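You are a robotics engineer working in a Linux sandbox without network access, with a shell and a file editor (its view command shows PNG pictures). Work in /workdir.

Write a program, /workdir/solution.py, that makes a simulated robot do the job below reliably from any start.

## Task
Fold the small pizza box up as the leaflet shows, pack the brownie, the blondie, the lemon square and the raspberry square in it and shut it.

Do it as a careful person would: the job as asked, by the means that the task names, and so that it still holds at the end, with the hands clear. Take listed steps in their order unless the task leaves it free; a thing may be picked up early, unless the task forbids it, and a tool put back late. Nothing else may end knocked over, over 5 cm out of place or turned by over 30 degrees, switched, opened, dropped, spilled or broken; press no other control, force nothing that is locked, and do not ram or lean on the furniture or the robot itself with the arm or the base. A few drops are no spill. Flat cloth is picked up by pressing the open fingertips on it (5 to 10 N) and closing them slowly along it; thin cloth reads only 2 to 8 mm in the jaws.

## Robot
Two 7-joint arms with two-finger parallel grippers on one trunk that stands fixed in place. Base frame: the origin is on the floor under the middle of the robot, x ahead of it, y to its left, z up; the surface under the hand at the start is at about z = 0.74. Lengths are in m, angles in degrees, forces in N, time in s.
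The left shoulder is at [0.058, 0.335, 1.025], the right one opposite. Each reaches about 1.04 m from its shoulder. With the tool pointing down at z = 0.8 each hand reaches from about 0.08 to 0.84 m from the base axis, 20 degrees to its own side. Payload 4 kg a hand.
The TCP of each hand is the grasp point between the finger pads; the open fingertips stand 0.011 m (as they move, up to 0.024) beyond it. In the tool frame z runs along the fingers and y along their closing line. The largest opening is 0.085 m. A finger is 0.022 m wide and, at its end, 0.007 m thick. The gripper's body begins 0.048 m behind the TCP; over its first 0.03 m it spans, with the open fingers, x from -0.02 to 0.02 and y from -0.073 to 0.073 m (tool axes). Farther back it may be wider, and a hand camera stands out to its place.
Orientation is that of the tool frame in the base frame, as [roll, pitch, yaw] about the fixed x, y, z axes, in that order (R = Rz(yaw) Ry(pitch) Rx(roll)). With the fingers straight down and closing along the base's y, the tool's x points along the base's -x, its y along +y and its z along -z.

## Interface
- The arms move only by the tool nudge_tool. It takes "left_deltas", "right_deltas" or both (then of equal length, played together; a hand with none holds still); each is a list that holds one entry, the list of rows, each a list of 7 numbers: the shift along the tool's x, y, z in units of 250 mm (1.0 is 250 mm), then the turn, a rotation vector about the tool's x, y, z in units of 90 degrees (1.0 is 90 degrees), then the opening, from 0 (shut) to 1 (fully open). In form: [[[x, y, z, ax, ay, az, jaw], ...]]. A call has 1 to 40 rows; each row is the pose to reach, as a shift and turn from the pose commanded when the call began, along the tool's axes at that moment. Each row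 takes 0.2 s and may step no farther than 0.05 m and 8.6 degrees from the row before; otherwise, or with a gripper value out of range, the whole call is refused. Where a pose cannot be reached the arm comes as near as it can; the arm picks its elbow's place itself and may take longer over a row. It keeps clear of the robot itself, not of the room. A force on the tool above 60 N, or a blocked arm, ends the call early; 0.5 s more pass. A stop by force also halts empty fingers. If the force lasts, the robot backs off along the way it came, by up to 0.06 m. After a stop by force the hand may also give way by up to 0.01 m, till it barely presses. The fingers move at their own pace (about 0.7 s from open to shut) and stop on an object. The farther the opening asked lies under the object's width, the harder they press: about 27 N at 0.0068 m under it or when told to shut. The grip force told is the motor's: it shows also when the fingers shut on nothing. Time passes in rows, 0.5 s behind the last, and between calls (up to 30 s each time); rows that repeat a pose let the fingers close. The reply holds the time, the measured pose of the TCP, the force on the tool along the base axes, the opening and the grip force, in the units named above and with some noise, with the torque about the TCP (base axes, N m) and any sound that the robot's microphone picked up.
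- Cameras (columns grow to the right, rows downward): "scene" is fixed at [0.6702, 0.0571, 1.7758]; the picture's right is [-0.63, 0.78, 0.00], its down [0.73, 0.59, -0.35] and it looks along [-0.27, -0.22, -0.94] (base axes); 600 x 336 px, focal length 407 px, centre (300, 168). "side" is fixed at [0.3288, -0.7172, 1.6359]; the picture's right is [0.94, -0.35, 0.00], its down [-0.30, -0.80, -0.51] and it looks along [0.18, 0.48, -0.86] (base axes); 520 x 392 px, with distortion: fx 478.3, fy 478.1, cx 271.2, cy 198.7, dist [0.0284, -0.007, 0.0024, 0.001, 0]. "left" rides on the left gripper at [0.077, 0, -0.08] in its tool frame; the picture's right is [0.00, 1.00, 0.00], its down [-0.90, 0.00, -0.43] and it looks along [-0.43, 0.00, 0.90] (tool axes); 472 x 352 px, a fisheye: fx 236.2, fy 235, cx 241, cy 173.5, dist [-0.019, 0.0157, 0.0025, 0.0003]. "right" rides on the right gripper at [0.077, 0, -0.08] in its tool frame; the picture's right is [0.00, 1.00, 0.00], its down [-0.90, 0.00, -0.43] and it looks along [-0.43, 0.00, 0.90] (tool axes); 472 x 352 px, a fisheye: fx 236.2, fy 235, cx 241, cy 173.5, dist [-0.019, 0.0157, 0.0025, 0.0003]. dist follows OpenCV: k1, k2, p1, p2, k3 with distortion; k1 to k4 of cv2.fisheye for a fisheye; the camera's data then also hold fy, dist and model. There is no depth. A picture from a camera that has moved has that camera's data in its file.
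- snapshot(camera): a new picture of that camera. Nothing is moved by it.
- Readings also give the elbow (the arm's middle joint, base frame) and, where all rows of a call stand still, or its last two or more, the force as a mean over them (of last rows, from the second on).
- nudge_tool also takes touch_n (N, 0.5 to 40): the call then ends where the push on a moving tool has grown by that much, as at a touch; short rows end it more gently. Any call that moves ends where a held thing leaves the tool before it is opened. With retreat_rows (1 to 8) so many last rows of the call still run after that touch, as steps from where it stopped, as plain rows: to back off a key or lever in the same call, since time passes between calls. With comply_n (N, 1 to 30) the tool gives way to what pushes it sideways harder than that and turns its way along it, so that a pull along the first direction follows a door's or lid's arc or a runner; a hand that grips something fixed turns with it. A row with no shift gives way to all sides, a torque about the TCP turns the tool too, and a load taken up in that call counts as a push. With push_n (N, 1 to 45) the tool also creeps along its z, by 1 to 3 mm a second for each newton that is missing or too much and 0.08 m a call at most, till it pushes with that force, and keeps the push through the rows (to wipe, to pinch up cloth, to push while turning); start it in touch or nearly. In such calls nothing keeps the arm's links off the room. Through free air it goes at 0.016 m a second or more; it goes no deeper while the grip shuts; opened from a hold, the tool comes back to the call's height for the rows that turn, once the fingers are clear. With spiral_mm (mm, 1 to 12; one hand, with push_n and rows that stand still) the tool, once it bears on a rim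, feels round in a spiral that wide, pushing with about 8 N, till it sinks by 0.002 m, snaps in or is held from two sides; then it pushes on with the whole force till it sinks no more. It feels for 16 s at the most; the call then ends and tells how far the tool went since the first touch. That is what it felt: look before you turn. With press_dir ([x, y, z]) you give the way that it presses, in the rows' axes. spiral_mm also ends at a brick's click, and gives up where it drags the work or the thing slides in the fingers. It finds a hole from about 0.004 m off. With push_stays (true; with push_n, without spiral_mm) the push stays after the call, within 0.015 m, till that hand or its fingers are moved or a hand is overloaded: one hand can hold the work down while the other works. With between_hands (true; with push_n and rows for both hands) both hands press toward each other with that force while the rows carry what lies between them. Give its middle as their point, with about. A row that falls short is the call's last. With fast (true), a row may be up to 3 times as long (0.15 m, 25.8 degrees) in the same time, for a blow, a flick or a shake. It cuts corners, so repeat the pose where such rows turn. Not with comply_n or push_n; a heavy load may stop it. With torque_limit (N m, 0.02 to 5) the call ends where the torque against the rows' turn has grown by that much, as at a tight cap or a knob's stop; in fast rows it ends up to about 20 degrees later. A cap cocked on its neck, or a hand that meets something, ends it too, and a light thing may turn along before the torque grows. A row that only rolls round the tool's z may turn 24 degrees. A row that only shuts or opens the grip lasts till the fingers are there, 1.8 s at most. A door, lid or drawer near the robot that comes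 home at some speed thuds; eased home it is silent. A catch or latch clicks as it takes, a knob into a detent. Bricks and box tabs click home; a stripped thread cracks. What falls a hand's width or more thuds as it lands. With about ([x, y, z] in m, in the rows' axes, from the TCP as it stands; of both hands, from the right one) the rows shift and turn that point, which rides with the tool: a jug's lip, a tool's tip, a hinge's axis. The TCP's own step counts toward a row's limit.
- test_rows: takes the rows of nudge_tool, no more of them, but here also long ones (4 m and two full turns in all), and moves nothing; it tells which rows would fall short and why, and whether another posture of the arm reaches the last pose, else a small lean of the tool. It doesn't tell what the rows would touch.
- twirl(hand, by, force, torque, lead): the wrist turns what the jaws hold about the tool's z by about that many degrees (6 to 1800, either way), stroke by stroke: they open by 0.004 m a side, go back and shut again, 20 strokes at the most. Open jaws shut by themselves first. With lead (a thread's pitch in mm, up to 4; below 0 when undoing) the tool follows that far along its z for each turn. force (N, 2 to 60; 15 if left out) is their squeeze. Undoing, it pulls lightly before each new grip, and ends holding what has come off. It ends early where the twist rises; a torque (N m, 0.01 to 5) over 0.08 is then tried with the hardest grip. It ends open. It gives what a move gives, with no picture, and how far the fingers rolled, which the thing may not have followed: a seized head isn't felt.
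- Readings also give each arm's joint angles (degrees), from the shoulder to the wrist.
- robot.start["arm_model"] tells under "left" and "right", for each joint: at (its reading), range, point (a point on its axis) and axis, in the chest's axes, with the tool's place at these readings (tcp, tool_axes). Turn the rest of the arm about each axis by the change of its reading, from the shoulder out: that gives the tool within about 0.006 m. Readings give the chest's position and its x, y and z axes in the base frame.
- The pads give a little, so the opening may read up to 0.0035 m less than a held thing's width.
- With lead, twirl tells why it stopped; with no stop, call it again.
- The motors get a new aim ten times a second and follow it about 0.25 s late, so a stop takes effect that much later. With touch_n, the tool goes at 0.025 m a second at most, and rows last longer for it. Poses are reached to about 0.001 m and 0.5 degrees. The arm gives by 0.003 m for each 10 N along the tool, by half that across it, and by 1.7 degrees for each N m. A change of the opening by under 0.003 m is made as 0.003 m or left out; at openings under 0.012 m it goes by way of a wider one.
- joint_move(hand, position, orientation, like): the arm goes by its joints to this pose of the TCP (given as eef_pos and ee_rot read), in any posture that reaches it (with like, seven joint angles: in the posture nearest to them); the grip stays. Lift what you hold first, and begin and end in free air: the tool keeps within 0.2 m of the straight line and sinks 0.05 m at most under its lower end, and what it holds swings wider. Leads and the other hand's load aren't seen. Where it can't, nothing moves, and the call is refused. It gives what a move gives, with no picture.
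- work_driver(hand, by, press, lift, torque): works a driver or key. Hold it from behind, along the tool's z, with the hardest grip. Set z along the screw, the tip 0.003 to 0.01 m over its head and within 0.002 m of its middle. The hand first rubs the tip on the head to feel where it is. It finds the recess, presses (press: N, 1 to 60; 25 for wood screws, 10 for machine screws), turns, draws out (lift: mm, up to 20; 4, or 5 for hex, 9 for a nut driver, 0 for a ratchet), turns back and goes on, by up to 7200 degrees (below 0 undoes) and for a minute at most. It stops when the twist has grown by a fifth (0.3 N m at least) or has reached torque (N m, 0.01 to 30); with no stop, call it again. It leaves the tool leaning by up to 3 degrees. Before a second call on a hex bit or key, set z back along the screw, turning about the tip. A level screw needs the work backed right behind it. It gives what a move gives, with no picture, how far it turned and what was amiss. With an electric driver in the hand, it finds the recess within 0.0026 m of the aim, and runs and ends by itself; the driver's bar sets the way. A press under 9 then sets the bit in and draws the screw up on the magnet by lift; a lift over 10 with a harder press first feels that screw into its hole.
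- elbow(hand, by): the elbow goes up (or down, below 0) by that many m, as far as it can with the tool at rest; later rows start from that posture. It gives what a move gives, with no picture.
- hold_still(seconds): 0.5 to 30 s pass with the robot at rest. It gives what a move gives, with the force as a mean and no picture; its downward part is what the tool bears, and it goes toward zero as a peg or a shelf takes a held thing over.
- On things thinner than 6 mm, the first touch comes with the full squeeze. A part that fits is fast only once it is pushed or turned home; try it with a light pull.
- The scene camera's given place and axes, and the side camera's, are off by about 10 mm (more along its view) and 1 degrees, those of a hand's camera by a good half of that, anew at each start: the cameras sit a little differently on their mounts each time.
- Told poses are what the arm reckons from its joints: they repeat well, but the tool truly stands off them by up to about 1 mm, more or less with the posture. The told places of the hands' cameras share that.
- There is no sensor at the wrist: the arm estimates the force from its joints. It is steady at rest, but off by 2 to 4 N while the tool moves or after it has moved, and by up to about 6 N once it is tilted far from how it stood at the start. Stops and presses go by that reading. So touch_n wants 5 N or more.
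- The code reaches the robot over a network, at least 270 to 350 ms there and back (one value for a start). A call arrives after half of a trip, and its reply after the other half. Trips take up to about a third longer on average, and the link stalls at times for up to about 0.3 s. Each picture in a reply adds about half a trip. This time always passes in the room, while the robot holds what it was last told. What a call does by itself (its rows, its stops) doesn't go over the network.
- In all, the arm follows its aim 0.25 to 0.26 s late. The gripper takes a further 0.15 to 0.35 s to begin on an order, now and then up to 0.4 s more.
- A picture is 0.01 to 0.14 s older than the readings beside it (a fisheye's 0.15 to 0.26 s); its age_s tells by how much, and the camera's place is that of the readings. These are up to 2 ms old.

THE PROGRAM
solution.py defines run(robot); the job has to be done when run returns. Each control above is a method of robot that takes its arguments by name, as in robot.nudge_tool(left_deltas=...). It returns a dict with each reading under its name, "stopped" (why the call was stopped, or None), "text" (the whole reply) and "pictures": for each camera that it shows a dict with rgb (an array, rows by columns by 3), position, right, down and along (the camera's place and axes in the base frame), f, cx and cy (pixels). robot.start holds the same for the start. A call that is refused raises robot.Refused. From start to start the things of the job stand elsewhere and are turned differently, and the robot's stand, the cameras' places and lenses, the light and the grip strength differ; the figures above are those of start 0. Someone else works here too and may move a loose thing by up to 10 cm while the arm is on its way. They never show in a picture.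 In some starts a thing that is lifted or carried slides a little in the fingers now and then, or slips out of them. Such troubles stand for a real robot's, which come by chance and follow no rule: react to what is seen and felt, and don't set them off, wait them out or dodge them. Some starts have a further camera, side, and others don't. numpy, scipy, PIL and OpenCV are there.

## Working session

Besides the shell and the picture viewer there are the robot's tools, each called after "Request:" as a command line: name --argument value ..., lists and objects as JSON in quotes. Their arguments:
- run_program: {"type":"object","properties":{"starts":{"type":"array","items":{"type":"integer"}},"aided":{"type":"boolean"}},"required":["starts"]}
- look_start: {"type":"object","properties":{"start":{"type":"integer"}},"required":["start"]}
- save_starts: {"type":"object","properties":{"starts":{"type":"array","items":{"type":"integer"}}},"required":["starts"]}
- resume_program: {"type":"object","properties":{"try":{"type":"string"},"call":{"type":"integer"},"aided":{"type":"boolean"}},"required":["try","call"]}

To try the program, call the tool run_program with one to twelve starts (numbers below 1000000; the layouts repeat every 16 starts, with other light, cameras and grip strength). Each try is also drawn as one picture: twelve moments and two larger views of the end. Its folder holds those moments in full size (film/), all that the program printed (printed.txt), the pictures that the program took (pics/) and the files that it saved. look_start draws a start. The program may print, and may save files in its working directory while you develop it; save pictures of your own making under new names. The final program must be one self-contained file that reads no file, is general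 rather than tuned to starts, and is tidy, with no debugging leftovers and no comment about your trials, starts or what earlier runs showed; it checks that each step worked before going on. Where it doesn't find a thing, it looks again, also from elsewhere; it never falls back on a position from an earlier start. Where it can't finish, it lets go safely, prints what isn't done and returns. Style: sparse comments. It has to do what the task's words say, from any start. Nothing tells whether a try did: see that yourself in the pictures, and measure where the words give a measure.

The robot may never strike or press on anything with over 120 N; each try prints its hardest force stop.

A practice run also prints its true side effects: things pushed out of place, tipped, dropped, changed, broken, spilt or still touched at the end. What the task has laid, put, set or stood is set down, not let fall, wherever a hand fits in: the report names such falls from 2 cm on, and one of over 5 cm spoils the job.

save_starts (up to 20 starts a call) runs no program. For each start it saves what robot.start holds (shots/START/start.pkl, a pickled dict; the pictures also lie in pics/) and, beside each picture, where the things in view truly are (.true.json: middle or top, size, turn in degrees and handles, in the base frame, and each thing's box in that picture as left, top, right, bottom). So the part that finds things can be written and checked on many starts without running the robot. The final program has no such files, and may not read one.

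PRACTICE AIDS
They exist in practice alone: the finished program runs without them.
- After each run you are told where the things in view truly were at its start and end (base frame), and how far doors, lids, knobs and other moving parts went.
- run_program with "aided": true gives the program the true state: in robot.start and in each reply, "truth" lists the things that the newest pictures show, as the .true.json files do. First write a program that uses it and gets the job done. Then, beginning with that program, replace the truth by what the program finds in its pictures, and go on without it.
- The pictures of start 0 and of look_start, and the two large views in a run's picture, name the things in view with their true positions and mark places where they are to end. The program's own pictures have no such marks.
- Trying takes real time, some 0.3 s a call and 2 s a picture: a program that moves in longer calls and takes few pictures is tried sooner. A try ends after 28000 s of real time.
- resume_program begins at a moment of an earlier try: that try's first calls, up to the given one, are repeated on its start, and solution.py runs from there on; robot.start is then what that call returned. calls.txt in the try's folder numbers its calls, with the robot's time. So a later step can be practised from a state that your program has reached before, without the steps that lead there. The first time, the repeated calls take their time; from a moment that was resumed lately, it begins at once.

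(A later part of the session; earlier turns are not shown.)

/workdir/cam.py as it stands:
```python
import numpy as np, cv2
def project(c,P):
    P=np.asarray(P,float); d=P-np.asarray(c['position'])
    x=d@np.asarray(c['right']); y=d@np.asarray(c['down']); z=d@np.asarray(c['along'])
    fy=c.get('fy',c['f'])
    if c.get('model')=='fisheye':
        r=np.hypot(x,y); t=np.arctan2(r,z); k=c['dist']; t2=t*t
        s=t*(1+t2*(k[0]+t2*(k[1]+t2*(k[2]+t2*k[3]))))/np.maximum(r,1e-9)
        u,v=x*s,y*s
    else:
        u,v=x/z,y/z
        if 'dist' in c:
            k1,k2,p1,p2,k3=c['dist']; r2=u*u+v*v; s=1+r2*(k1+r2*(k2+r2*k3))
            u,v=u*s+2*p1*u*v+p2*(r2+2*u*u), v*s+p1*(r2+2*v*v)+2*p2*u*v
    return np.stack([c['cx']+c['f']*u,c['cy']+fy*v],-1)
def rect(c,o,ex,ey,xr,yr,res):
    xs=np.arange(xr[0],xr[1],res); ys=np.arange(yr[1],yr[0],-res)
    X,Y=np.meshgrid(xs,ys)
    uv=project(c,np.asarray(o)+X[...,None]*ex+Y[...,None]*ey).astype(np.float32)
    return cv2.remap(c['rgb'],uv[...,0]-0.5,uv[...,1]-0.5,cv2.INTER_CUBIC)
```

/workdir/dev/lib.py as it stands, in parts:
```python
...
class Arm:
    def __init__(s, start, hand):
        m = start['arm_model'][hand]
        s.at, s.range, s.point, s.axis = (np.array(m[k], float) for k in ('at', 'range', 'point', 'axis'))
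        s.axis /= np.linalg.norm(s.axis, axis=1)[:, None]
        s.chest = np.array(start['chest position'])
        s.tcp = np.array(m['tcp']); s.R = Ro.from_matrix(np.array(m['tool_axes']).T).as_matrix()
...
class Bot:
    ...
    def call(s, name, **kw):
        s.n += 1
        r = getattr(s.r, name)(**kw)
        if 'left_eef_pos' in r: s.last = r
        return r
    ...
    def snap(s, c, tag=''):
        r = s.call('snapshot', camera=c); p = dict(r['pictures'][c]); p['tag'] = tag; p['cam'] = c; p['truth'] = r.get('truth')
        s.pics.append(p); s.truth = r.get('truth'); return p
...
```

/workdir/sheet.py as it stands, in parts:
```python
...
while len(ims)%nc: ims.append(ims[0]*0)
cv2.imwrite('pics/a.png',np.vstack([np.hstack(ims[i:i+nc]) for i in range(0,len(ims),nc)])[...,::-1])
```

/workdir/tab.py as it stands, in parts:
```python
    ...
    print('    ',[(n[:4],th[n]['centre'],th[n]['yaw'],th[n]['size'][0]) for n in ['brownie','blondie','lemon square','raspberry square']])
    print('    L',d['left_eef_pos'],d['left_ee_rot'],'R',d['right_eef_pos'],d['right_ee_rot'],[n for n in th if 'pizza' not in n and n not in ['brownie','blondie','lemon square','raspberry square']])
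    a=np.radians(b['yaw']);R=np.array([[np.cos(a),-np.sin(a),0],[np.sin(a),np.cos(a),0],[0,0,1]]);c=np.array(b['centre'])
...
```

View /workdir/start0/pics/000_scene.png

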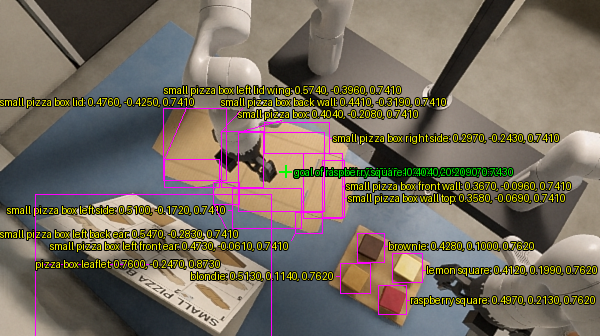

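```bash
cd /workdir; python3 - <<'E'
import pickle,cv2,numpy as np
ims=[]
for i in range(16):
    s=pickle.load(open(f'shots/{i}/start.pkl','rb'))
    P=s['pictures']
    im=cv2.resize(P['scene']['rgb'],(480,270),interpolation=cv2.INTER_AREA).copy(); cv2.putText(im,str(i),(4,20),0,0.7,(255,255,0),2); ims.append(im)
    print(i,{k:v['rgb'].shape for k,v in P.items()}, np.round(P['scene']['position'],2), round(P['scene']['f']), np.round(s['left_eef_pos'],2), np.round(s['right_eef_pos'],2))
cv2.imwrite('pics/a.png',np.vstack([np.hstack(ims[i:i+4]) for i in range(0,16,4)])[...,::-1])
print(s.keys()); print(P['left'].keys())
E
cat shots/0/pics/000_scene.true.json | head -60
```

```text
0 {'scene': (336, 600, 3), 'right': (352, 472, 3), 'left': (352, 472, 3), 'side': (392, 520, 3)} [0.67 0.06 1.78] 407 [0.47 0.27 1.07] [ 0.5  -0.21  0.99]
1 {'scene': (336, 600, 3), 'right': (352, 472, 3), 'left': (352, 472, 3), 'side': (392, 520, 3)} [ 0.87 -0.06  1.76] 462 [0.47 0.26 1.03] [ 0.51 -0.19  1.  ]
2 {'scene': (336, 600, 3), 'right': (352, 472, 3), 'left': (352, 472, 3), 'side': (392, 520, 3)} [ 0.08 -0.17  1.82] 462 [0.51 0.19 0.98] [ 0.52 -0.28  0.98]
3 {'scene': (336, 600, 3), 'right': (352, 472, 3), 'left': (352, 472, 3), 'side': (392, 520, 3)} [ 0.2  -0.05  1.8 ] 428 [0.52 0.28 1.02] [ 0.52 -0.15  0.99]
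4 {'scene': (336, 600, 3), 'right': (352, 472, 3), 'left': (352, 472, 3), 'side': (392, 520, 3)} [0.22 0.06 1.76] 286 [0.49 0.24 1.06] [ 0.5  -0.22  1.06]
5 {'scene': (336, 600, 3), 'right': (352, 472, 3), 'left': (352, 472, 3), 'side': (392, 520, 3)} [ 0.58 -0.2   1.77] 357 [0.51 0.2  1.05] [ 0.5  -0.34  0.98]
6 {'scene': (336, 600, 3), 'right': (352, 472, 3), 'left': (352, 472, 3), 'side': (392, 520, 3)} [ 0.57 -0.2   1.78] 281 [0.48 0.26 1.02] [ 0.51 -0.2   0.99]
7 {'scene': (336, 600, 3), 'right': (352, 472, 3), 'left': (352, 472, 3), 'side': (392, 520, 3)} [0.75 0.04 1.8 ] 353 [0.48 0.53 1.08] [ 0.38 -0.03  1.02]
8 {'scene': (336, 600, 3), 'right': (352, 472, 3), 'left': (352, 472, 3), 'side': (392, 520, 3)} [0.32 0.18 1.77] 324 [0.45 0.3  1.08] [ 0.52 -0.17  0.99]
9 {'scene': (336, 600, 3), 'right': (352, 472, 3), 'left': (352, 472, 3), 'side': (392, 520, 3)} [ 0.45 -0.24  1.84] 297 [0.52 0.54 1.  ] [0.38 0.03 1.02]
10 {'scene': (336, 600, 3), 'right': (352, 472, 3), 'left': (352, 472, 3), 'side': (392, 520, 3)} [ 0.71 -0.41  1.76] 280 [0.5  0.22 1.04] [ 0.44 -0.13  1.07]
11 {'scene': (336, 600, 3), 'right': (352, 472, 3), 'left': (352, 472, 3), 'side': (392, 520, 3)} [0.23 0.01 1.78] 462 [0.48 0.25 1.  ] [ 0.51 -0.18  1.01]
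12 {'scene': (336, 600, 3), 'right': (352, 472, 3), 'left': (352, 472, 3), 'side': (392, 520, 3)} [0.23 0.06 1.78] 414 [0.54 0.39 1.04] [ 0.46 -0.05  0.99]
13 {'scene': (336, 600, 3), 'right': (352, 472, 3), 'left': (352, 472, 3), 'side': (392, 520, 3)} [ 0.43 -0.46  1.85] 313 [0.51 0.4  1.06] [ 0.53 -0.12  1.01]
14 {'scene': (336, 600, 3), 'right': (352, 472, 3), 'left': (352, 472, 3), 'side': (392, 520, 3)} [0.23 0.19 1.76] 317 [0.5  0.37 1.01] [ 0.51 -0.18  0.98]
15 {'scene': (336, 600, 3), 'right': (352, 472, 3), 'left': (352, 472, 3), 'side': (392, 520, 3)} [ 0.09 -0.06  1.82] 460 [0.46 0.37 1.04] [ 0.54 -0.08  0.97]
dict_keys(['stopped', 'text', 'time', 'left_eef_pos', 'left_ee_rot', 'left_wrist_force', 'left_torque', 'left_grip_width', 'left_gripper_force', 'left_joint angles', 'left_elbow', 'right_eef_pos', 'right_ee_rot', 'right_wrist_force', 'right_torque', 'right_grip_width', 'right_gripper_force', 'right_joint angles', 'right_elbow', 'chest position', 'chest axes', 'pictures', 'arm_model'])
dict_keys(['position', 'right', 'down', 'along', 'f', 'cx', 'cy', 'fy', 'dist', 'model', 'age_s', 'rgb'])
{"time_s": 0.0, "things": [{"name": "small pizza box", "centre": [0.404, -0.208, 0.741], "size": [0.173, 0.183, 0.003], "yaw": -162.0, "tilt": 0, "foot_top_z": [0.74, 0.743], "box": [238, 132, 324, 211]}, {"name": "brownie", "centre": [0.428, 0.1, 0.762], "size": [0.052, 0.052, 0.024], "yaw": 12.0, "tilt": 0, "foot_top_z": [0.75, 0.774], "box": [357, 233, 384, 262]}, {"name": "small pizza box inside", "top": [0.404, -0.209, 0.743], "size": [0.146, 0.146], "yaw": -162.0}, {"name": "blondie", "centre": [0.513, 0.114, 0.762], "size": [0.052, 0.052, 0.024], "yaw": 5.0, "tilt": 0, "foot_top_z": [0.75, 0.774], "box": [340, 263, 370, 293]}, {"name": "lemon square", "centre":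 [0.412, 0.199, 0.762], "size": [0.052, 0.052, 0.024], "yaw": 7.0, "tilt": 0, "foot_top_z": [0.75, 0.774], "box": [392, 253, 422, 282]}, {"name": "raspberry square", "centre": [0.497, 0.213, 0.762], "size": [0.052, 0.052, 0.024], "yaw": 14.0, "tilt": 0, "foot_top_z": [0.75, 0.774], "box": [378, 285, 406, 314]}, {"name": "small pizza box left side", "centre": [0.51, -0.172, 0.741], "moves": "turns", "axis": [0.32, -0.95, 0.0], "pivot": [0.486, -0.18, 0.741], "now": 0.0, "shut_open": [90.0, 0.0], "box": [232, 188, 301, 228]}, {"name": "small pizza box left back ear", "centre": [0.547, -0.283, 0.741], "handles": [[0.544, -0.307, 0.741]], "moves": "turns", "axis": [-0.95, -0.32, 0.0], "pivot": [0.539, -0.256, 0.741], "now": 0.0, "shut_open": [90.0, 0.0], "box": [213, 182, 239, 204]}, {"name": "small pizza box back wall", "centre": [0.441, -0.319, 0.741], "moves": "turns", "axis": [-0.95, -0.32, 0.0], "pivot": [0.433, -0.294, 0.741], "now": -0.0, "shut_open": [90.0, 0.0], "box": [221, 131, 263, 187]}, {"name": "small pizza box left front ear", "centre": [0.473, -0.061, 0.741], "handles": [[0.456, -0.042, 0.741]], "moves": "turns", "axis": [0.95, 0.32, 0.0], "pivot": [0.483, -0.088, 0.741], "now": -0.0, "shut_open": [90.0, 0.0], "box": [295, 212, 322, 233]}, {"name": "small pizza box front wall", "centre": [0.367, -0.096, 0.741], "moves": "turns", "axis": [0.95, 0.32, 0.0], "pivot": [0.375, -0.121, 0.741], "now": -0.0, "shut_open": [90.0, 0.0], "box": [303, 153, 342, 218]}, {"name": "pizza box leaflet", "centre": [0.76, -0.247, 0.873], "size": [0.42, 0.193, 0.265], "yaw": -80.0, "tilt": 0, "foot_top_z": [0.74, 1.005], "box": [35, 194, 271, 336]}, {"name": "small pizza box left lid wing", "centre": [0.574, -0.396, 0.741], "handles": [[0.592, -0.403, 0.741]], "moves": "turns", "axis":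 [0.32, -0.95, 0.0], "pivot": [0.554, -0.399, 0.741], "now": 0.0, "shut_open": [90.0, 0.0], "box": [164, 159, 219, 187]}, {"name": "small pizza box wall top", "centre": [0.358, -0.069, 0.741], "moves": "turns", "axis": [0.95, 0.32, 0.0], "pivot": [0.359, -0.072, 0.741], "now": -0.0, "shut_open": [90.0, 0.0], "box": [322, 160, 344, 217]}, {"name": "small pizza box right side", "centre": [0.297, -0.243, 0.741], "moves": "turns", "axis": [-0.32, 0.95, 0.0], "pivot": [0.322, -0.235, 0.741], "now": 0.0, "shut_open": [90.0, 0.0], "box": [264, 122, 329, 153]}, {"name": "small pizza box lid", "centre": [0.476, -0.425, 0.741], "moves": "turns", "axis": [-0.95, -0.32, 0.0], "pivot": [0.449, -0.343, 0.741], "now": 0.0, "shut_open": [90.0, 0.0], "box": [163, 108, 226, 180]}]}
```

View /workdir/pics/a.png

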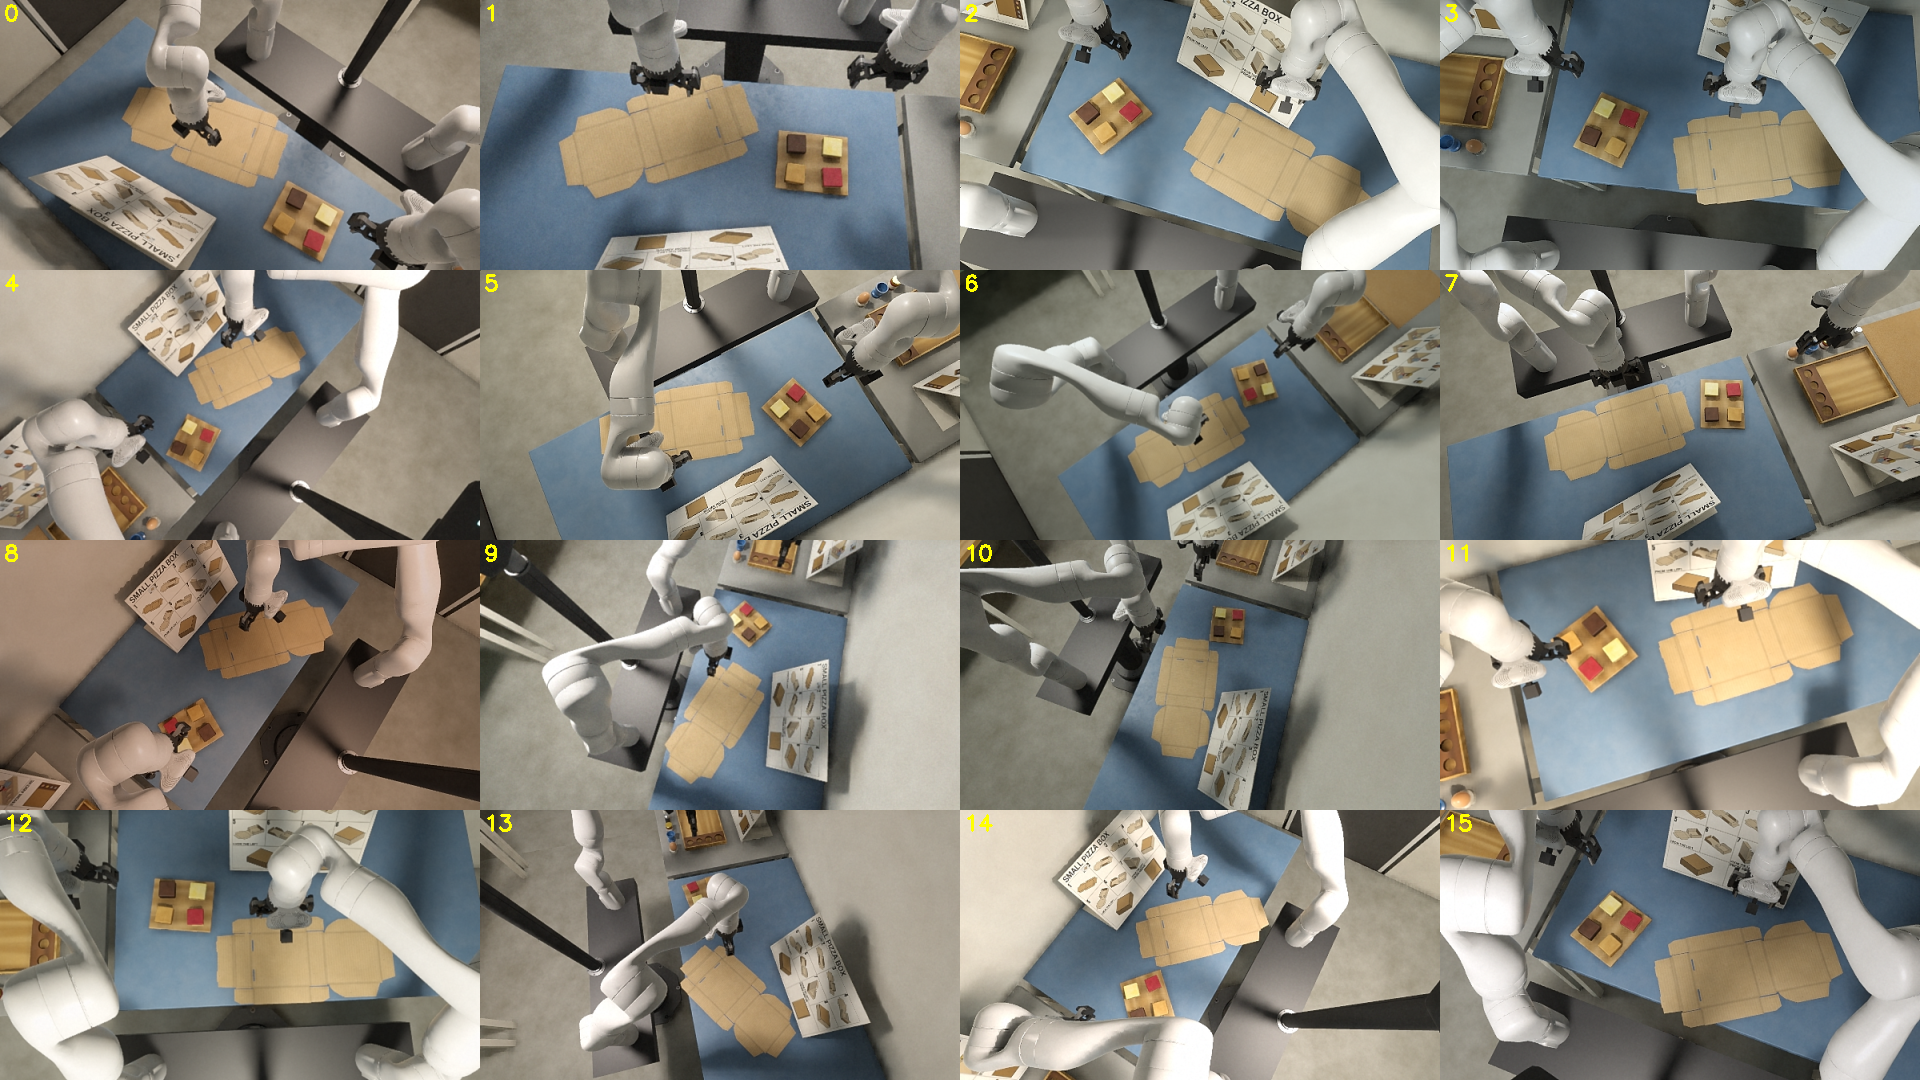

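```bash
cd /workdir; cat runs/033_start0/log.txt | sed "s/'//g; s/  */ /g" | cut -c1-220 | head -60; cat hull.py | head -40
```

```text
[ 0.432 -0.199 0.74 ] 1.0
[5] hold t=379.8 | l [ 0.4386 -0.4106 0.7677] e[ 3. -3.9 29.1] F[-3.5 11.5 28.7] w0.0 g17.2 
 q [ 44 75 -36 49 20 31 28] [-23 40 3 84 -2 56 -62]
[7] lift t=389.8 | r [ 0.5582 -0.4364 0.7828] e[ 9. -1.9 3. ] F[14.5 -2.5 1.1] w0.0 g21.2 
 {box: ([0.432, -0.205, 0.742], -180.0, 0), llw: 23.8, rlw: 0.1}
 {box: ([0.432, -0.205, 0.742], -180.0, 0), llw: 8.7, rlw: 0.1}
[9] up t=395.4 | r [ 0.5293 -0.4403 0.8025] e[ 7.8 -1.8 12. ] F[ 8.1 -1.5 19.8] w0.0 g21.6 
 {box: ([0.431, -0.207, 0.742], 179.0, 0), bw: -0.1, llw: 78.1, l: 0.1, lf: 0.1, rlw: 0.1}
[11] held t=408.0 | r [ 0.4764 -0.4417 0.7755] e[ 0.3 -0.4 1.3] F[ 0.8 -0.3 4. ] w0.0 g21.7 
 {box: ([0.431, -0.207, 0.742], 179.0, 0), bw: -0.1, llw: 169.9, l: 0.1, lf: 0.1, rlw: 0.1}
 {box: ([0.431, -0.207, 0.742], 179.0, 0), bw: -0.1, llw: 101.7, l: 0.1, lf: 0.1, rlw: 0.1}
[14] lift t=422.0 | r [ 0.3114 -0.4377 0.7777] e[-4.4 0.8 -2.1] F[-8.5 -2.4 -3.7] w0.0 g21.3 
 {box: ([0.441, -0.207, 0.742], 180.0, 0), bw: -0.1, llw: 101.6, lf: 0.1, rlw: 14.5}
 {box: ([0.441, -0.207, 0.742], 180.0, 0), bw: -0.1, llw: 101.6, lf: 0.1}
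[16] up t=427.9 | r [ 0.3527 -0.4407 0.7906] e[ 1.2 -0.2 0.1] F[-2. -1.2 -0.8] w0.0 g21.6 
 {box: ([0.449, -0.205, 0.742], -179.0, 0), llw: 101.6, lf: 0.1, rlw: 7.8}
[18] held t=441.5 | r [ 0.4044 -0.4398 0.775 ] e[ 0.5 -0.5 0.8] F[-1. -1. 0.6] w0.0 g21.6 
 {box: ([0.448, -0.205, 0.742], -179.0, 0), llw: 101.6, lf: 0.1, rlw: 7.8}
 {box: ([0.448, -0.205, 0.742], -179.0, 0), llw: 101.6, lf: 0.1, rlw: 7.8}
[21] lift t=455.9 | r [ 0.4536 -0.5605 0.7844] e[-0.5 -8.9 1.8] F[ -0.1 -11. 1.3] w0.0 g21.2 
 {box: ([0.447, -0.203, 0.742], -179.0, 0), llw: 101.6, lf: 29.0, rlw: 7.8}
 {box: ([0.447, -0.203, 0.742], -179.0, 0), llw: 101.6, lf: 11.4, rlw: 7.8}
[23] up t=461.5 | r [ 0.4523 -0.5273 0.7943] e[-0.3 -1.8 -0.4] F[ 1.9 -4.5 -1.2] w0.0 g21.4 
 {box: ([0.447, -0.202, 0.742], -179.0, 0), llw: 101.6, lf: 96.4, rlw: 7.8}
[25] held t=474.1 | r [ 0.4515 -0.5159 0.7945] e[-1. -1.5 -0.1] F[ 0.3 -2.7 1.6] w0.0 g21.2 
 {box: ([0.447, -0.202, 0.742], -179.0, 0), llw: 101.6, lf: 111.8, rlw: 7.8}
 {box: ([0.447, -0.202, 0.742], -179.0, 0), llw: 101.6, lf: 65.6, rlw: 7.8}
CALL 26
[30] hold t=487.8 | r [ 0.4408 -0.375 0.7681] e[-0.2 -0.7 13.7] F[-7.2 0. 34.2] w0.0 g17.2 
 q [ -5 48 -52 107 18 20 45] [-22 39 -5 115 -21 31 -54]
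[32] touch t=491.9 | l [ 0.4419 -0.0849 0.7866] e[0.9 7.2 0.6] F[-3.1 14.8 5. ] w0.0 g16.5 
[33] tray t=496.3 | l [ 0.4403 -0.2964 0.9517] e[-0.7 -0.8 4.6] F[0.5 1.3 3.9] w0.0 g16.6 
 {box: ([0.44, -0.291, 0.833], 180.0, 90), bw: 89.9, llw: 101.6, rlw: 7.8}
 {box: ([0.44, -0.208, 0.741], -180.0, 0), bw: 25.0, llw: 101.6, l: -2.0}
 {box: ([0.44, -0.208, 0.741], -180.0, 0), llw: 101.6, l: -2.0, lf: 65.4, rlw: 7.8}
CALL 41
[(brownie, [0.475, -0.242, 0.755], 0.0)]
[(blondie, [0.404, -0.242, 0.755], 0.0)]
[(lemon square, [0.475, -0.182, 0.755], 0.0)]
[(raspberry square, [0.404, -0.182, 0.755], 0.0)]
CALL 78
[81] up t=594.9 | l [ 0.4405 -0.0889 0.7837] e[0.4 0.4 0.9] F[-1. 2.4 1.5] w0.0 g21.2 | r [ 0.4397 -0.2659 0.9566] e[-0.3 0.2 0.5] F[-1.5 -2.8 0.7] w0.0 g21.4 
 {box: ([0.441, -0.206, 0.741], -180.0, 0), bw: 90.5, llw: 101.5, l: 18.0, lf: 65.8, rlw: 7.8}
 {box: ([0.441, -0.205, 0.741], 180.0, 0), bw: 90.5, llw: 101.4, l: 67.7, lf: 65.6}
[86] clamp t=602.1 | l [ 0.4396 -0.0489 0.8491] e[-0.4 0.5 0.1] F[ 1.4 0.1 -0.9] w0.0 g21.6 | r [ 0.4405 -0.2762 0.8114] e[ 0.5 -0.1 1. ] F[ 0.3 -1.7 2.7] w0.0705 g0.2 
 {box: ([0.441, -0.205, 0.741], 180.0, 0), bw: 90.5, llw: 101.4, l: 70.9, lf: 65.6}
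CALL 89
[90] flap t=607.7 | l [ 0.4405 -0.1225 0.8293] e[0.5 0.9 0.3] F[-1. 4.4 0.1] w0.0 g17.3 | r [ 0.4406 -0.2762 0.8112] e[ 0.6 -0.1 0.8] F[ 0.8 -1.8 2.5] w0.0708 g0.9 
 {box: ([0.441, -0.205, 0.741], 180.0, 0), bw: 85.9, llw: 101.4, l: 76.8, lf: 119.7, rlw: 7.8}
[93] down 14 t=609.8 | l [ 0.4405 -0.1214 0.8232] e[0.5 1. 0.2] F[ 0.6 2.6 -0.1] w0.0 g16.7 | r [ 0.4402 -0.2751 0.8108] e[ 0.2 -0.2 1.3] F[ 1. -0.8 2.4] w0.0705 g0.2 
 {box: ([0.441, -0.205, 0.741], 180.0, 0), bw: 86.1, llw: 101.3, l: 78.7, lf: 118.7, rlw: 6.8}
[95] down 11 t=611.8 | l [ 0.4398 -0.1184 0.8206] e[-0.2 1. -0.4] F[-0.6 2.1 1.6] w0.0 g16.5 | r [ 0.4401 -0.274 0.8113] e[ 0.1 -0.2 2.8] F[ 0.1 -3.7 6.9] w0.0696 g2.6 
 {box: ([0.441, -0.205, 0.741], 180.0, 0), bw: 86.3, llw: 101.2, l: 80.1, lf: 115.8, rlw: 4.9}
[97] down 8 t=613.8 | l [ 0.4405 -0.1136 0.8215] e[0. 0. 0.] F[-0.6 2.5 1.5] w0.0 g17.2 | r [ 0.4398 -0.2736 0.8114] e[0. 0. 0.] F[-0.2 -2.5 3.5] w0.0693 g1.2 STOP
 > stopped in row 1 (right hand): the held thing left the tool; the commanded pose is now the measured one
 {box: ([0.44, -0.206, 0.741], 180.0, 0), bw: 86.5, llw: 101.0, l: 81.8, lf: 107.4, rlw: 2.8}
 {box: ([0.44, -0.206, 0.741], 180.0, 0), bw: 86.6, llw: 101.0, l: 81.6, lf: 91.8, rlw: 2.8}
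[101] closed t=617.9 | l [ 0.4392 -0.0796 0.8283] e[-0.8 -0.2 -0.7] F[-0.3 0.2 0.3] w0.0 g21.9 | r [ 0.4406 -0.2688 0.8063] e[0.6 0.3 3.9] F[-1.8 -2.2 10.5] w0.0676 g5.2 
 {box: ([0.441, -0.205, 0.741], 180.0, 0), bw: 87.7, llw: 99.6, l: 92.3, lf: 87.4}
 {box: ([0.441, -0.205, 0.741], 180.0, 0), bw: 88.5, llw: 99.6, l: 84.4, lf: 93.0, rlw: -5.5}
import numpy as np
def hand_boxes(w):
    r=0.011+np.sqrt(0.0575**2-(w/2-0.0057)**2)-0.044
    bx=[]
    for s in (-1,1):
        y=lambda a,b:sorted((s*a,s*b))
        bx+=[((-.011,.011),y(w/2,w/2+.007),(r-.0375,r)),((-.0075,.0075),y(w/2+.007,w/2+.0135),(r-.0375,r-.006)),
             ((-.0135,.0135),y(w/2+.001,w/2+.02),(r-.056,r-.0375)),((-.02,.02),y(0.0,max(w/2+.03,0.05)),(-.085,r-.056))]
    bx+=[((-.0375,.0375),(-.045,.045),(-.145,-.065)),((-.047,.047),(-.047,.047),(-.36,-.145)),((.04,.088),(-.046,.046),(-.2,-.14)),((.064,.106),(-.016,.016),(-.118,-.074)),((-.062,-.03),(-.022,.022),(-.135,-.085))]
    return bx
```

```bash
cd /workdir; cat tab.py; head -12 runs/033_start0/calls.txt | cut -c1-200; ls runs/033_start0/pics | head; python3 - <<'E'
import json,glob,numpy as np
for i in range(16):
    T={}
    for f in glob.glob(f'shots/{i}/pics/*.true.json'):
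        for d in json.load(open(f))['things']: T[d['name']]=d
    b=T['small pizza box']; l=T.get('pizza box leaflet'); c=np.mean([T[k]['centre'] for k in ('brownie','blondie','lemon square','raspberry square')],0)
    print(i,b['centre'],(b['yaw']+360)%360-180,b['foot_top_z'],'leaf',l['centre'],l['yaw'],'cakes',c.round(3),T['brownie']['yaw'],[k for k in T if not k.startswith('small') and k not in('brownie','blondie','lemon square','raspberry square','pizza box leaflet')])
E
```

```text
import json,glob,pickle,numpy as np
allparts={}
for s in range(16):
    th={}
    for f in glob.glob(f'shots/{s}/pics/*.true.json'):
        for t in json.load(open(f))['things']: th[t['name']]=t
    d=pickle.load(open(f'shots/{s}/start.pkl','rb'))
    b=th['small pizza box']; l=th.get('pizza box leaflet')
    print(s,'box',b['centre'],b['yaw'],b['size'],'leaf',l and l['centre'],l and l['yaw'],list(d['pictures']))
    print('    ',[(n[:4],th[n]['centre'],th[n]['yaw'],th[n]['size'][0]) for n in ['brownie','blondie','lemon square','raspberry square']])
    print('    L',d['left_eef_pos'],d['left_ee_rot'],'R',d['right_eef_pos'],d['right_ee_rot'],[n for n in th if 'pizza' not in n and n not in ['brownie','blondie','lemon square','raspberry square']])
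    a=np.radians(b['yaw']);R=np.array([[np.cos(a),-np.sin(a),0],[np.sin(a),np.cos(a),0],[0,0,1]]);c=np.array(b['centre'])
    for n,t in th.items():
        if 'pivot' in t:
            allparts.setdefault(n,[]).append(np.r_[R.T@(np.array(t['centre'])-c),R.T@(np.array(t['pivot'])-c),R.T@t['axis'],t['shut_open'], R.T@(np.array(t['handles'][0])-c) if 'handles' in t else [0,0,0]])
np.set_printoptions(suppress=True,precision=4,linewidth=200)
for n,v in allparts.items(): print(n,len(v),np.mean(v,0))
1 11.8 s joint_move
2 23.2 s joint_move
3 23.5 s snapshot
4 25.8 s nudge_tool
5 28.2 s nudge_tool
6 29.8 s nudge_tool
7 32.0 s nudge_tool
8 33.0 s nudge_tool
9 34.6 s nudge_tool
10 36.2 s nudge_tool
11 39.9 s nudge_tool
12 41.4 s nudge_tool
164_right.json
164_right.png
165_side.json
165_side.png
205_side.json
205_side.png
206_left.json
206_left.png
209_side.json
209_side.png
0 [0.404, -0.208, 0.741] 18.0 [0.74, 0.743] leaf [0.76, -0.247, 0.873] -80.0 cakes [0.462 0.156 0.762] 12.0 []Traceback (most recent call last):
  File "<stdin>", line 7, in <module>
TypeError: 'NoneType' object is not subscriptable
```

```bash
cd /workdir; python3 - <<'E'
import json,glob,numpy as np,pickle,cv2
from cam import *
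ims=[]
for i in range(16):
    T={}
    for f in glob.glob(f'shots/{i}/pics/*.true.json'):
        for d in json.load(open(f))['things']: T[d['name']]=d
    b=T['small pizza box']; l=T.get('pizza box leaflet'); c=np.mean([T[k]['centre'] for k in ('brownie','blondie','lemon square','raspberry square') if k in T],0)
    print(i,b['centre'],(b['yaw']+360)%360-180,b['foot_top_z'],'leaf',l and (l['centre'],l['yaw']),'cakes',c.round(3))
    s=pickle.load(open(f'shots/{i}/start.pkl','rb'))
    im=rect(s['pictures']['scene'],[0,0,.74],np.array([0,-1,0]),np.array([1,0,0]),(-.55,.95),(.1,.9),.003125).copy()
    for y in np.arange(-.4,.95,.2): cv2.line(im,(int((y+.55)/.003125),0),(int((y+.55)/.003125),8 if abs(y)>.01 else 256),(255,255,0),1)
    for x in (.2,.4,.6,.8): cv2.line(im,(0,int((.9-x)/.003125)),(10,int((.9-x)/.003125)),(255,255,0),1)
    cv2.putText(im,str(i),(14,20),0,0.7,(255,255,0),2); ims.append(im)
cv2.imwrite('pics/a.png',np.vstack([np.hstack(ims[i:i+4]) for i in range(0,16,4)])[...,::-1])
E
```

```text
0 [0.404, -0.208, 0.741] 18.0 [0.74, 0.743] leaf ([0.76, -0.247, 0.873], -80.0) cakes [0.462 0.156 0.762]
1 [0.498, -0.172, 0.741] 23.0 [0.74, 0.743] leaf None cakes [0.58  0.196 0.762]
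2 [0.411, -0.265, 0.741] -14.0 [0.74, 0.743] leaf ([0.69, -0.175, 0.873], -108.0) cakes [0.425 0.195 0.762]
3 [0.418, -0.218, 0.741] 13.0 [0.74, 0.743] leaf ([0.796, -0.282, 0.873], -103.0) cakes [0.46  0.193 0.762]
4 [0.513, -0.196, 0.741] -22.0 [0.74, 0.743] leaf None cakes [0.417 0.159 0.762]
5 [0.379, -0.205, 0.741] -19.0 [0.74, 0.743] leaf ([0.713, -0.238, 0.873], -89.0) cakes [0.519 0.134 0.762]
6 [0.524, -0.15, 0.741] -9.0 [0.74, 0.743] leaf None cakes [0.485 0.182 0.762]
7 [0.441, -0.032, 0.741] -1.0 [0.74, 0.743] leaf None cakes [0.462 0.3   0.762]
8 [0.535, -0.174, 0.741] -39.0 [0.74, 0.743] leaf None cakes [0.504 0.259 0.762]
9 [0.439, -0.09, 0.741] -19.0 [0.74, 0.743] leaf None cakes [0.446 0.338 0.762]
10 [0.549, -0.142, 0.741] 13.0 [0.74, 0.743] leaf None cakes [0.647 0.184 0.762]
11 [0.456, -0.215, 0.741] 1.0 [0.74, 0.743] leaf ([0.717, -0.262, 0.873], -99.0) cakes [0.566 0.17  0.762]
12 [0.375, -0.078, 0.741] -1.0 [0.74, 0.743] leaf None cakes [0.568 0.23  0.762]
13 [0.499, -0.22, 0.741] 33.0 [0.74, 0.743] leaf None cakes [0.518 0.275 0.762]
14 [0.483, -0.115, 0.741] -45.0 [0.74, 0.743] leaf None cakes [0.453 0.212 0.762]
15 [0.385, -0.078, 0.741] 31.0 [0.74, 0.743] leaf ([0.757, 0.016, 0.873], -91.0) cakes [0.406 0.302 0.762]
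```

View /workdir/pics/a.png

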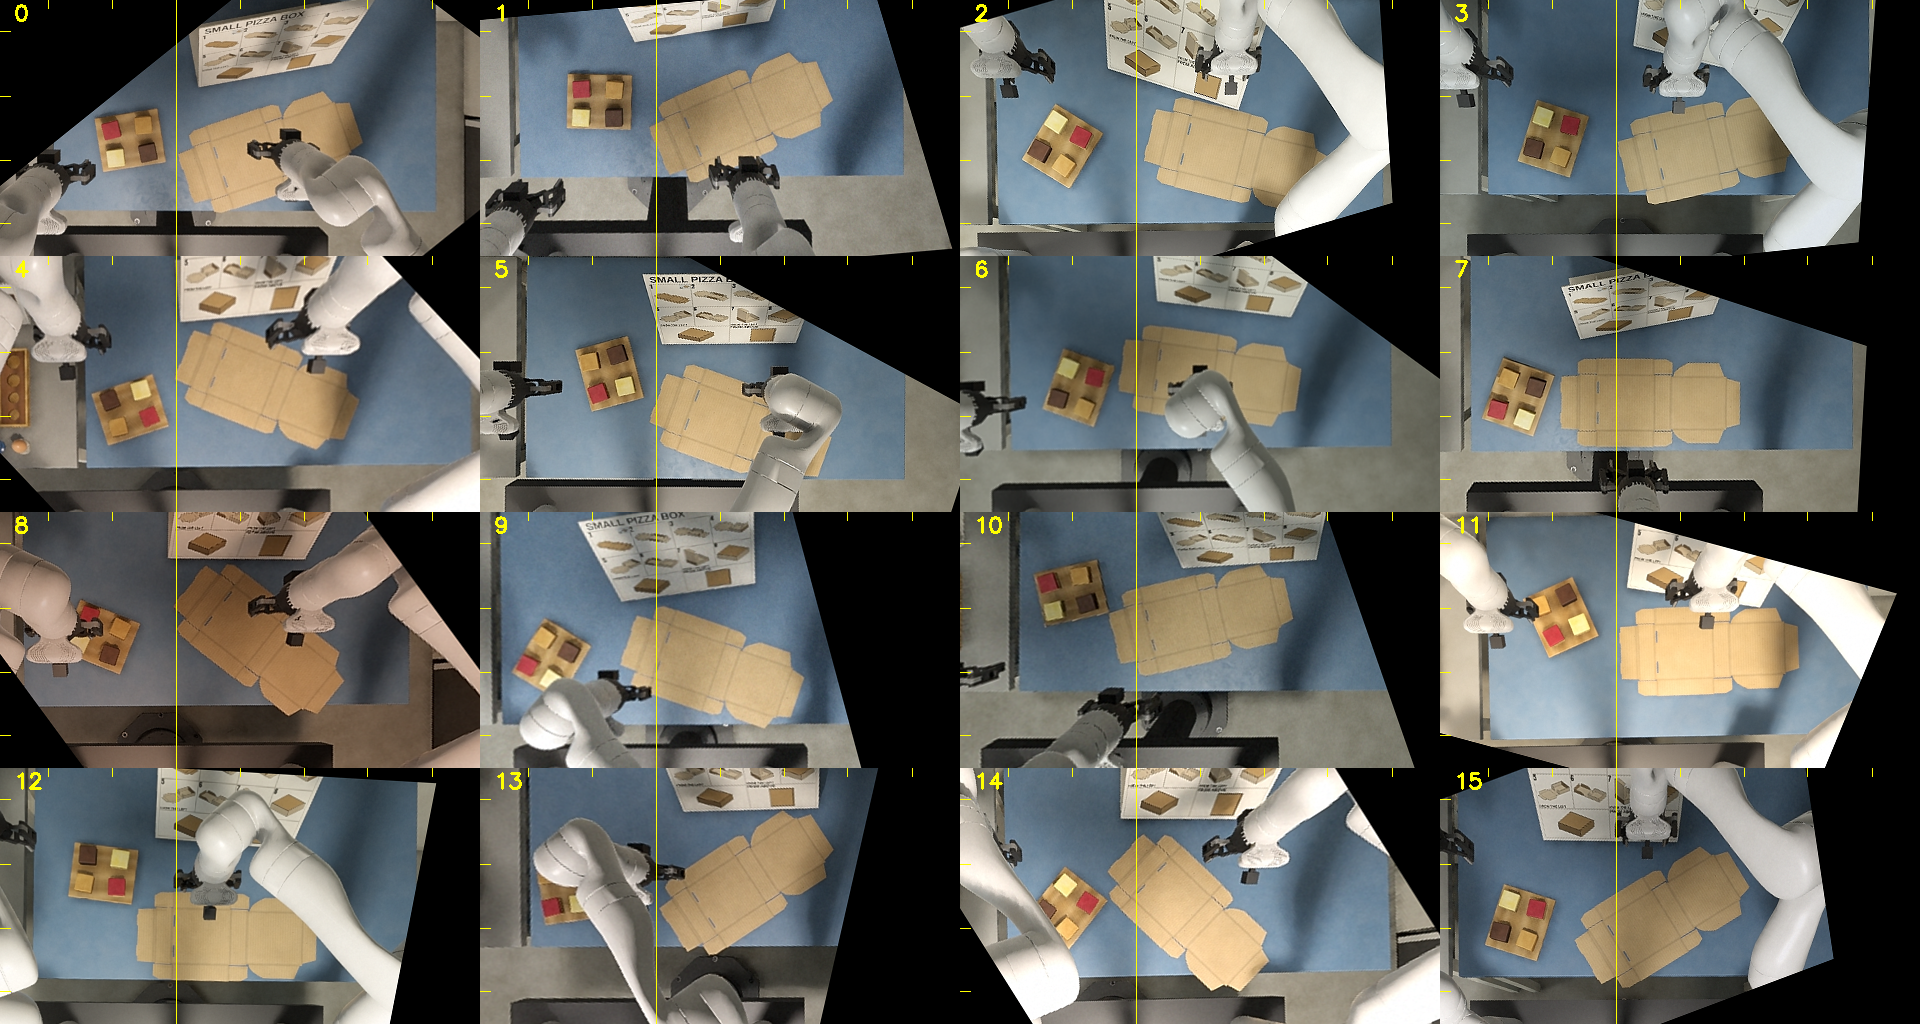

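```bash
cd /workdir; python3 - <<'E'
import pickle,numpy as np,glob
for d in sorted(glob.glob('runs/*')):
    try: P=pickle.load(open(d+'/pics.pkl','rb'))
    except Exception as e: print(d,'none'); continue
    if isinstance(P,dict): print(d,P.keys()); continue
    print(d[5:],[(p.get('cam','?')[0],p.get('tag')) for p in P] if P and isinstance(P[0],dict) else len(P))
P=pickle.load(open('runs/002_start0/pics.pkl','rb'))
for p in P: print({k:(np.round(v,3) if k in('position','along') else v) for k,v in p.items() if k in('position','along','age_s')})
E
```

```text
002_start0 [('?', None), ('?', None), ('?', None), ('?', None), ('?', None), ('?', None), ('?', None), ('?', None), ('?', None), ('?', None), ('?', None), ('?', None), ('?', None), ('?', None), ('?', None)]
003_start7 [('r', 'edge'), ('r', 'arc15'), ('r', 'arc30'), ('r', 'arc45'), ('r', 'arc60'), ('r', 'off'), ('s', ''), ('s', ''), ('l', '')]
004_start7 [('l', 'down'), ('r', 'down'), ('r', 'pinch'), ('r', 'arc15'), ('r', 'arc30'), ('r', 'arc45'), ('r', 'arc60'), ('l', 'top'), ('r', 'off')]
005_start7 [('l', 'pinch'), ('l', 'arc20'), ('r', 'arc20'), ('l', 'pinch'), ('l', 'arc20'), ('r', 'arc20'), ('l', 'pinch'), ('l', 'arc20'), ('r', 'arc20'), ('r', 'off')]
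006_start7 [('l', 'push'), ('l', 'arc12'), ('r', 'arc12'), ('l', 'push'), ('l', 'arc12'), ('r', 'arc12'), ('l', 'push'), ('l', 'arc12'), ('r', 'arc12'), ('r', 'off')]
007_start7 [('l', 'arc'), ('r', 'arc'), ('l', 'arc'), ('r', 'arc'), ('l', 'arc'), ('r', 'arc'), ('l', 'arc'), ('r', 'arc'), ('r', 'off')]
008_start7 [('l', 'arc12'), ('r', 'arc12'), ('l', 'arc12'), ('r', 'arc12'), ('l', 'arc12'), ('r', 'arc12'), ('r', 'off')]
009_start7 [('l', 'arc10'), ('r', 'arc10'), ('l', 'arc45'), ('r', 'arc45'), ('l', 'arc10'), ('r', 'arc10'), ('l', 'arc45'), ('r', 'arc45'), ('r', 'off')]
010_start7 [('l', 'top120'), ('l', 'top120'), ('l', 'top165')]
011_start7 [('l', 'top120'), ('l', 'top120'), ('l', 'top165')]
012_start7 [('l', 'top165')]
013_start0 [('s', ''), ('r', 'push'), ('r', 'end'), ('l', 'end'), ('s', 'end')]
014_start0 [('s', '')]
015_start0 [('r', 'push'), ('r', 'end'), ('l', 'end'), ('s', 'end')]
016_start0 0
017_start0 [('s', ''), ('l', ''), ('r', ''), ('s', '')]
018_start0 [('l', 'curl'), ('r', 'curl'), ('r', 'free'), ('r', 'upright'), ('r', 'pinched'), ('l', 'done')]
019_start0 [('l', 'over')]
020_start0 [('l', 'curl'), ('r', 'curl'), ('r', 'free'), ('r', 'upright'), ('r', 'pinched'), ('l', 'done')]
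021_start0 [('r', 'a'), ('r', 'b'), ('l', 'b'), ('l', 'done'), ('r', 'done')]
022_start0 [('l', 'curl'), ('r', 'curl'), ('r', 'free'), ('r', 'upright'), ('r', 'pinched'), ('l', 'done')]
023_start0 [('l', 'pressed'), ('s', 'pressed'), ('r', 'end')]
024_start0 [('l', 'pressed'), ('s', 'pressed'), ('r', 'end')]
025_start0 [('s', ''), ('l', 'pressed'), ('r', 'pressed'), ('r', 'end')]
026_start0 [('s', ''), ('s', 'end'), ('r', 'end'), ('l', 'end')]
027_start0 [('s', ''), ('s', ''), ('l', '')]
028_start0 [('s', ''), ('l', ''), ('r', '')]
029_start0 [('s', ''), ('s', ''), ('l', '')]
030_start0 [('s', ''), ('l', ''), ('l', 'packed')]
031_start0 [('s', ''), ('l', ''), ('s', ''), ('l', ''), ('s', ''), ('l', '')]
032_start0 [('s', ''), ('l', ''), ('r', ''), ('s', ''), ('l', ''), ('r', '')]
033_start0 [('s', ''), ('l', 'packed'), ('s', ''), ('l', ''), ('l', ''), ('s', ''), ('l', '')]
{'position': array([ 0.557, -0.132,  0.963]), 'along': array([ 0.895,  0.156, -0.418]), 'age_s': 0.22}
{'position': array([ 0.574, -0.23 ,  0.964]), 'along': array([ 0.895,  0.155, -0.418]), 'age_s': 0.196}
{'position': array([ 0.591, -0.328,  0.964]), 'along': array([ 0.895,  0.155, -0.418]), 'age_s': 0.198}
{'position': array([ 0.608, -0.426,  0.964]), 'along': array([ 0.895,  0.155, -0.418]), 'age_s': 0.2}
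{'position': array([ 0.582, -0.431,  0.888]), 'along': array([ 0.895,  0.155, -0.418]), 'age_s': 0.2}
{'position': array([ 0.565, -0.333,  0.888]), 'along': array([ 0.895,  0.155, -0.418]), 'age_s': 0.218}
{'position': array([ 0.547, -0.234,  0.888]), 'along': array([ 0.895,  0.155, -0.418]), 'age_s': 0.204}
{'position': array([ 0.53 , -0.136,  0.888]), 'along': array([ 0.895,  0.156, -0.418]), 'age_s': 0.222}
{'position': array([ 0.272, -0.094,  0.911]), 'along': array([ 0.137,  0.088, -0.987]), 'age_s': 0.213}
{'position': array([ 0.386, -0.057,  0.911]), 'along': array([ 0.138,  0.088, -0.986]), 'age_s': 0.215}
{'position': array([ 0.463, -0.294,  0.911]), 'along': array([ 0.137,  0.088, -0.987]), 'age_s': 0.223}
{'position': array([ 0.349, -0.331,  0.911]), 'along': array([ 0.137,  0.088, -0.987]), 'age_s': 0.201}
{'position': array([ 0.404, -0.502,  0.911]), 'along': array([ 0.137,  0.088, -0.987]), 'age_s': 0.196}
{'position': array([ 0.519, -0.466,  0.912]), 'along': array([ 0.137,  0.088, -0.987]), 'age_s': 0.216}
{'position': array([ 0.4  , -0.294,  1.041]), 'along': array([ 0.137,  0.088, -0.987]), 'age_s': 0.2}
```

```bash
cd /workdir; python3 - <<'E'
import pickle,numpy as np,json,cv2
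from cam import *
ims=[]
for i in range(16):
    s=pickle.load(open(f'shots/{i}/start.pkl','rb'))
    print(i,np.round(s['left_joint angles']).astype(int),np.round(s['left_elbow'],2),np.round(s['left_ee_rot']),np.round(s['right_joint angles']).astype(int),np.round(s['right_elbow'],2),np.round(s['chest position'],3))
    im=s['pictures']['right']['rgb']
    ims.append(cv2.resize(im,(400,298),interpolation=cv2.INTER_AREA))
cv2.imwrite('pics/a.png',np.vstack([np.hstack(ims[i:i+4]) for i in range(0,16,4)])[...,::-1])
print(s['arm_model']['left']['range'])
E
```

```text
0 [-26  22 -52  83  18  83 154] [0.19 0.41 1.42] [ 180.    0. -180.] [-16  31 -50  87  25  73 143] [ 0.26 -0.4   1.39] [0.    0.    1.025]
1 [-18  20 -37  89  12  75 159] [0.19 0.38 1.42] [-180.    0. -180.] [-13  32 -50  83  25  76 141] [ 0.28 -0.39  1.38] [ 0.    -0.     1.025]
2 [ -4  30 -35  85  18  71 147] [0.26 0.35 1.39] [-180.    0.  180.] [-29  36 -59  88  31  74 147] [ 0.27 -0.45  1.37] [-0.     0.     1.025]
3 [-28  34 -59  82  29  80 149] [0.26 0.45 1.38] [-180.    0.  180.] [  1  32 -34  80  18  74 144] [ 0.28 -0.33  1.38] [ 0.    -0.     1.025]
4 [ -3  20 -21  82   7  80 161] [0.2  0.34 1.42] [-180.    0. -180.] [-24  31 -64  79  28  86 142] [ 0.25 -0.42  1.39] [-0.     0.     1.025]
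5 [ -6  26 -36  77  15  82 150] [0.24 0.35 1.4 ] [-180.    0. -180.] [  39   30   62   94  -27   73 -152] [ 0.23 -0.2   1.39] [0.    0.    1.025]
6 [-29  28 -60  89  25  77 147] [0.23 0.43 1.4 ] [-180.   -0.  180.] [-14  32 -50  85  25  74 142] [ 0.27 -0.39  1.38] [-0.     0.     1.025]
7 [   1   24   43   76  -16   87 -140] [0.23 0.33 1.41] [-180.    0.  180.] [ 40  19  -6  88   2  73 134] [ 0.17 -0.25  1.42] [-0.    -0.     1.025]
8 [-41  23 -66  86  21  85 154] [0.17 0.44 1.41] [ 180.    0. -180.] [ -7  33 -45  82  24  75 141] [ 0.28 -0.37  1.38] [ 0.    -0.     1.025]
9 [   0   33   44   77  -22   79 -137] [0.29 0.34 1.38] [-180.    0. -180.] [ 47  24  -2  81   1  75 131] [ 0.18 -0.21  1.41] [-0.    -0.     1.025]
10 [-11  25 -38  82  15  78 152] [0.23 0.37 1.41] [-180.   -0. -180.] [ -1  21 -41  82  14  82 140] [ 0.2  -0.34  1.42] [-0.     0.     1.025]
11 [-27  31 -60  91  27  75 143] [0.24 0.43 1.39] [ 180.    0. -180.] [-10  32 -48  80  24  78 142] [ 0.27 -0.38  1.38] [-0.    -0.     1.025]
12 [  22   29   49   79  -22   82 -154] [0.25 0.26 1.39] [-180.    0. -180.] [ 21  28 -21  82  10  72 136] [ 0.24 -0.26  1.4 ] [-0.     0.     1.025]
13 [  27   26   58   80  -22   85 -150] [0.23 0.25 1.4 ] [180.   0. 180.] [  2  34 -39  72  21  80 140] [ 0.3  -0.33  1.37] [ 0.    -0.     1.025]
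14 [  28   26   52   90  -21   74 -154] [0.23 0.25 1.4 ] [ 180.    0. -180.] [-10  34 -47  84  25  73 140] [ 0.28 -0.38  1.38] [0.    0.    1.025]
15 [  36   19   58   93  -17   77 -156] [0.18 0.25 1.42] [-180.    0.  180.] [ 13  37 -27  72  17  75 140] [ 0.31 -0.28  1.36] [-0.    -0.     1.025]
[[-175.0, 175.0], [-126.0, 126.0], [-175.0, 175.0], [2.0, 145.0], [-175.0, 175.0], [-117.0, 117.0], [-175.0, 175.0]]
```

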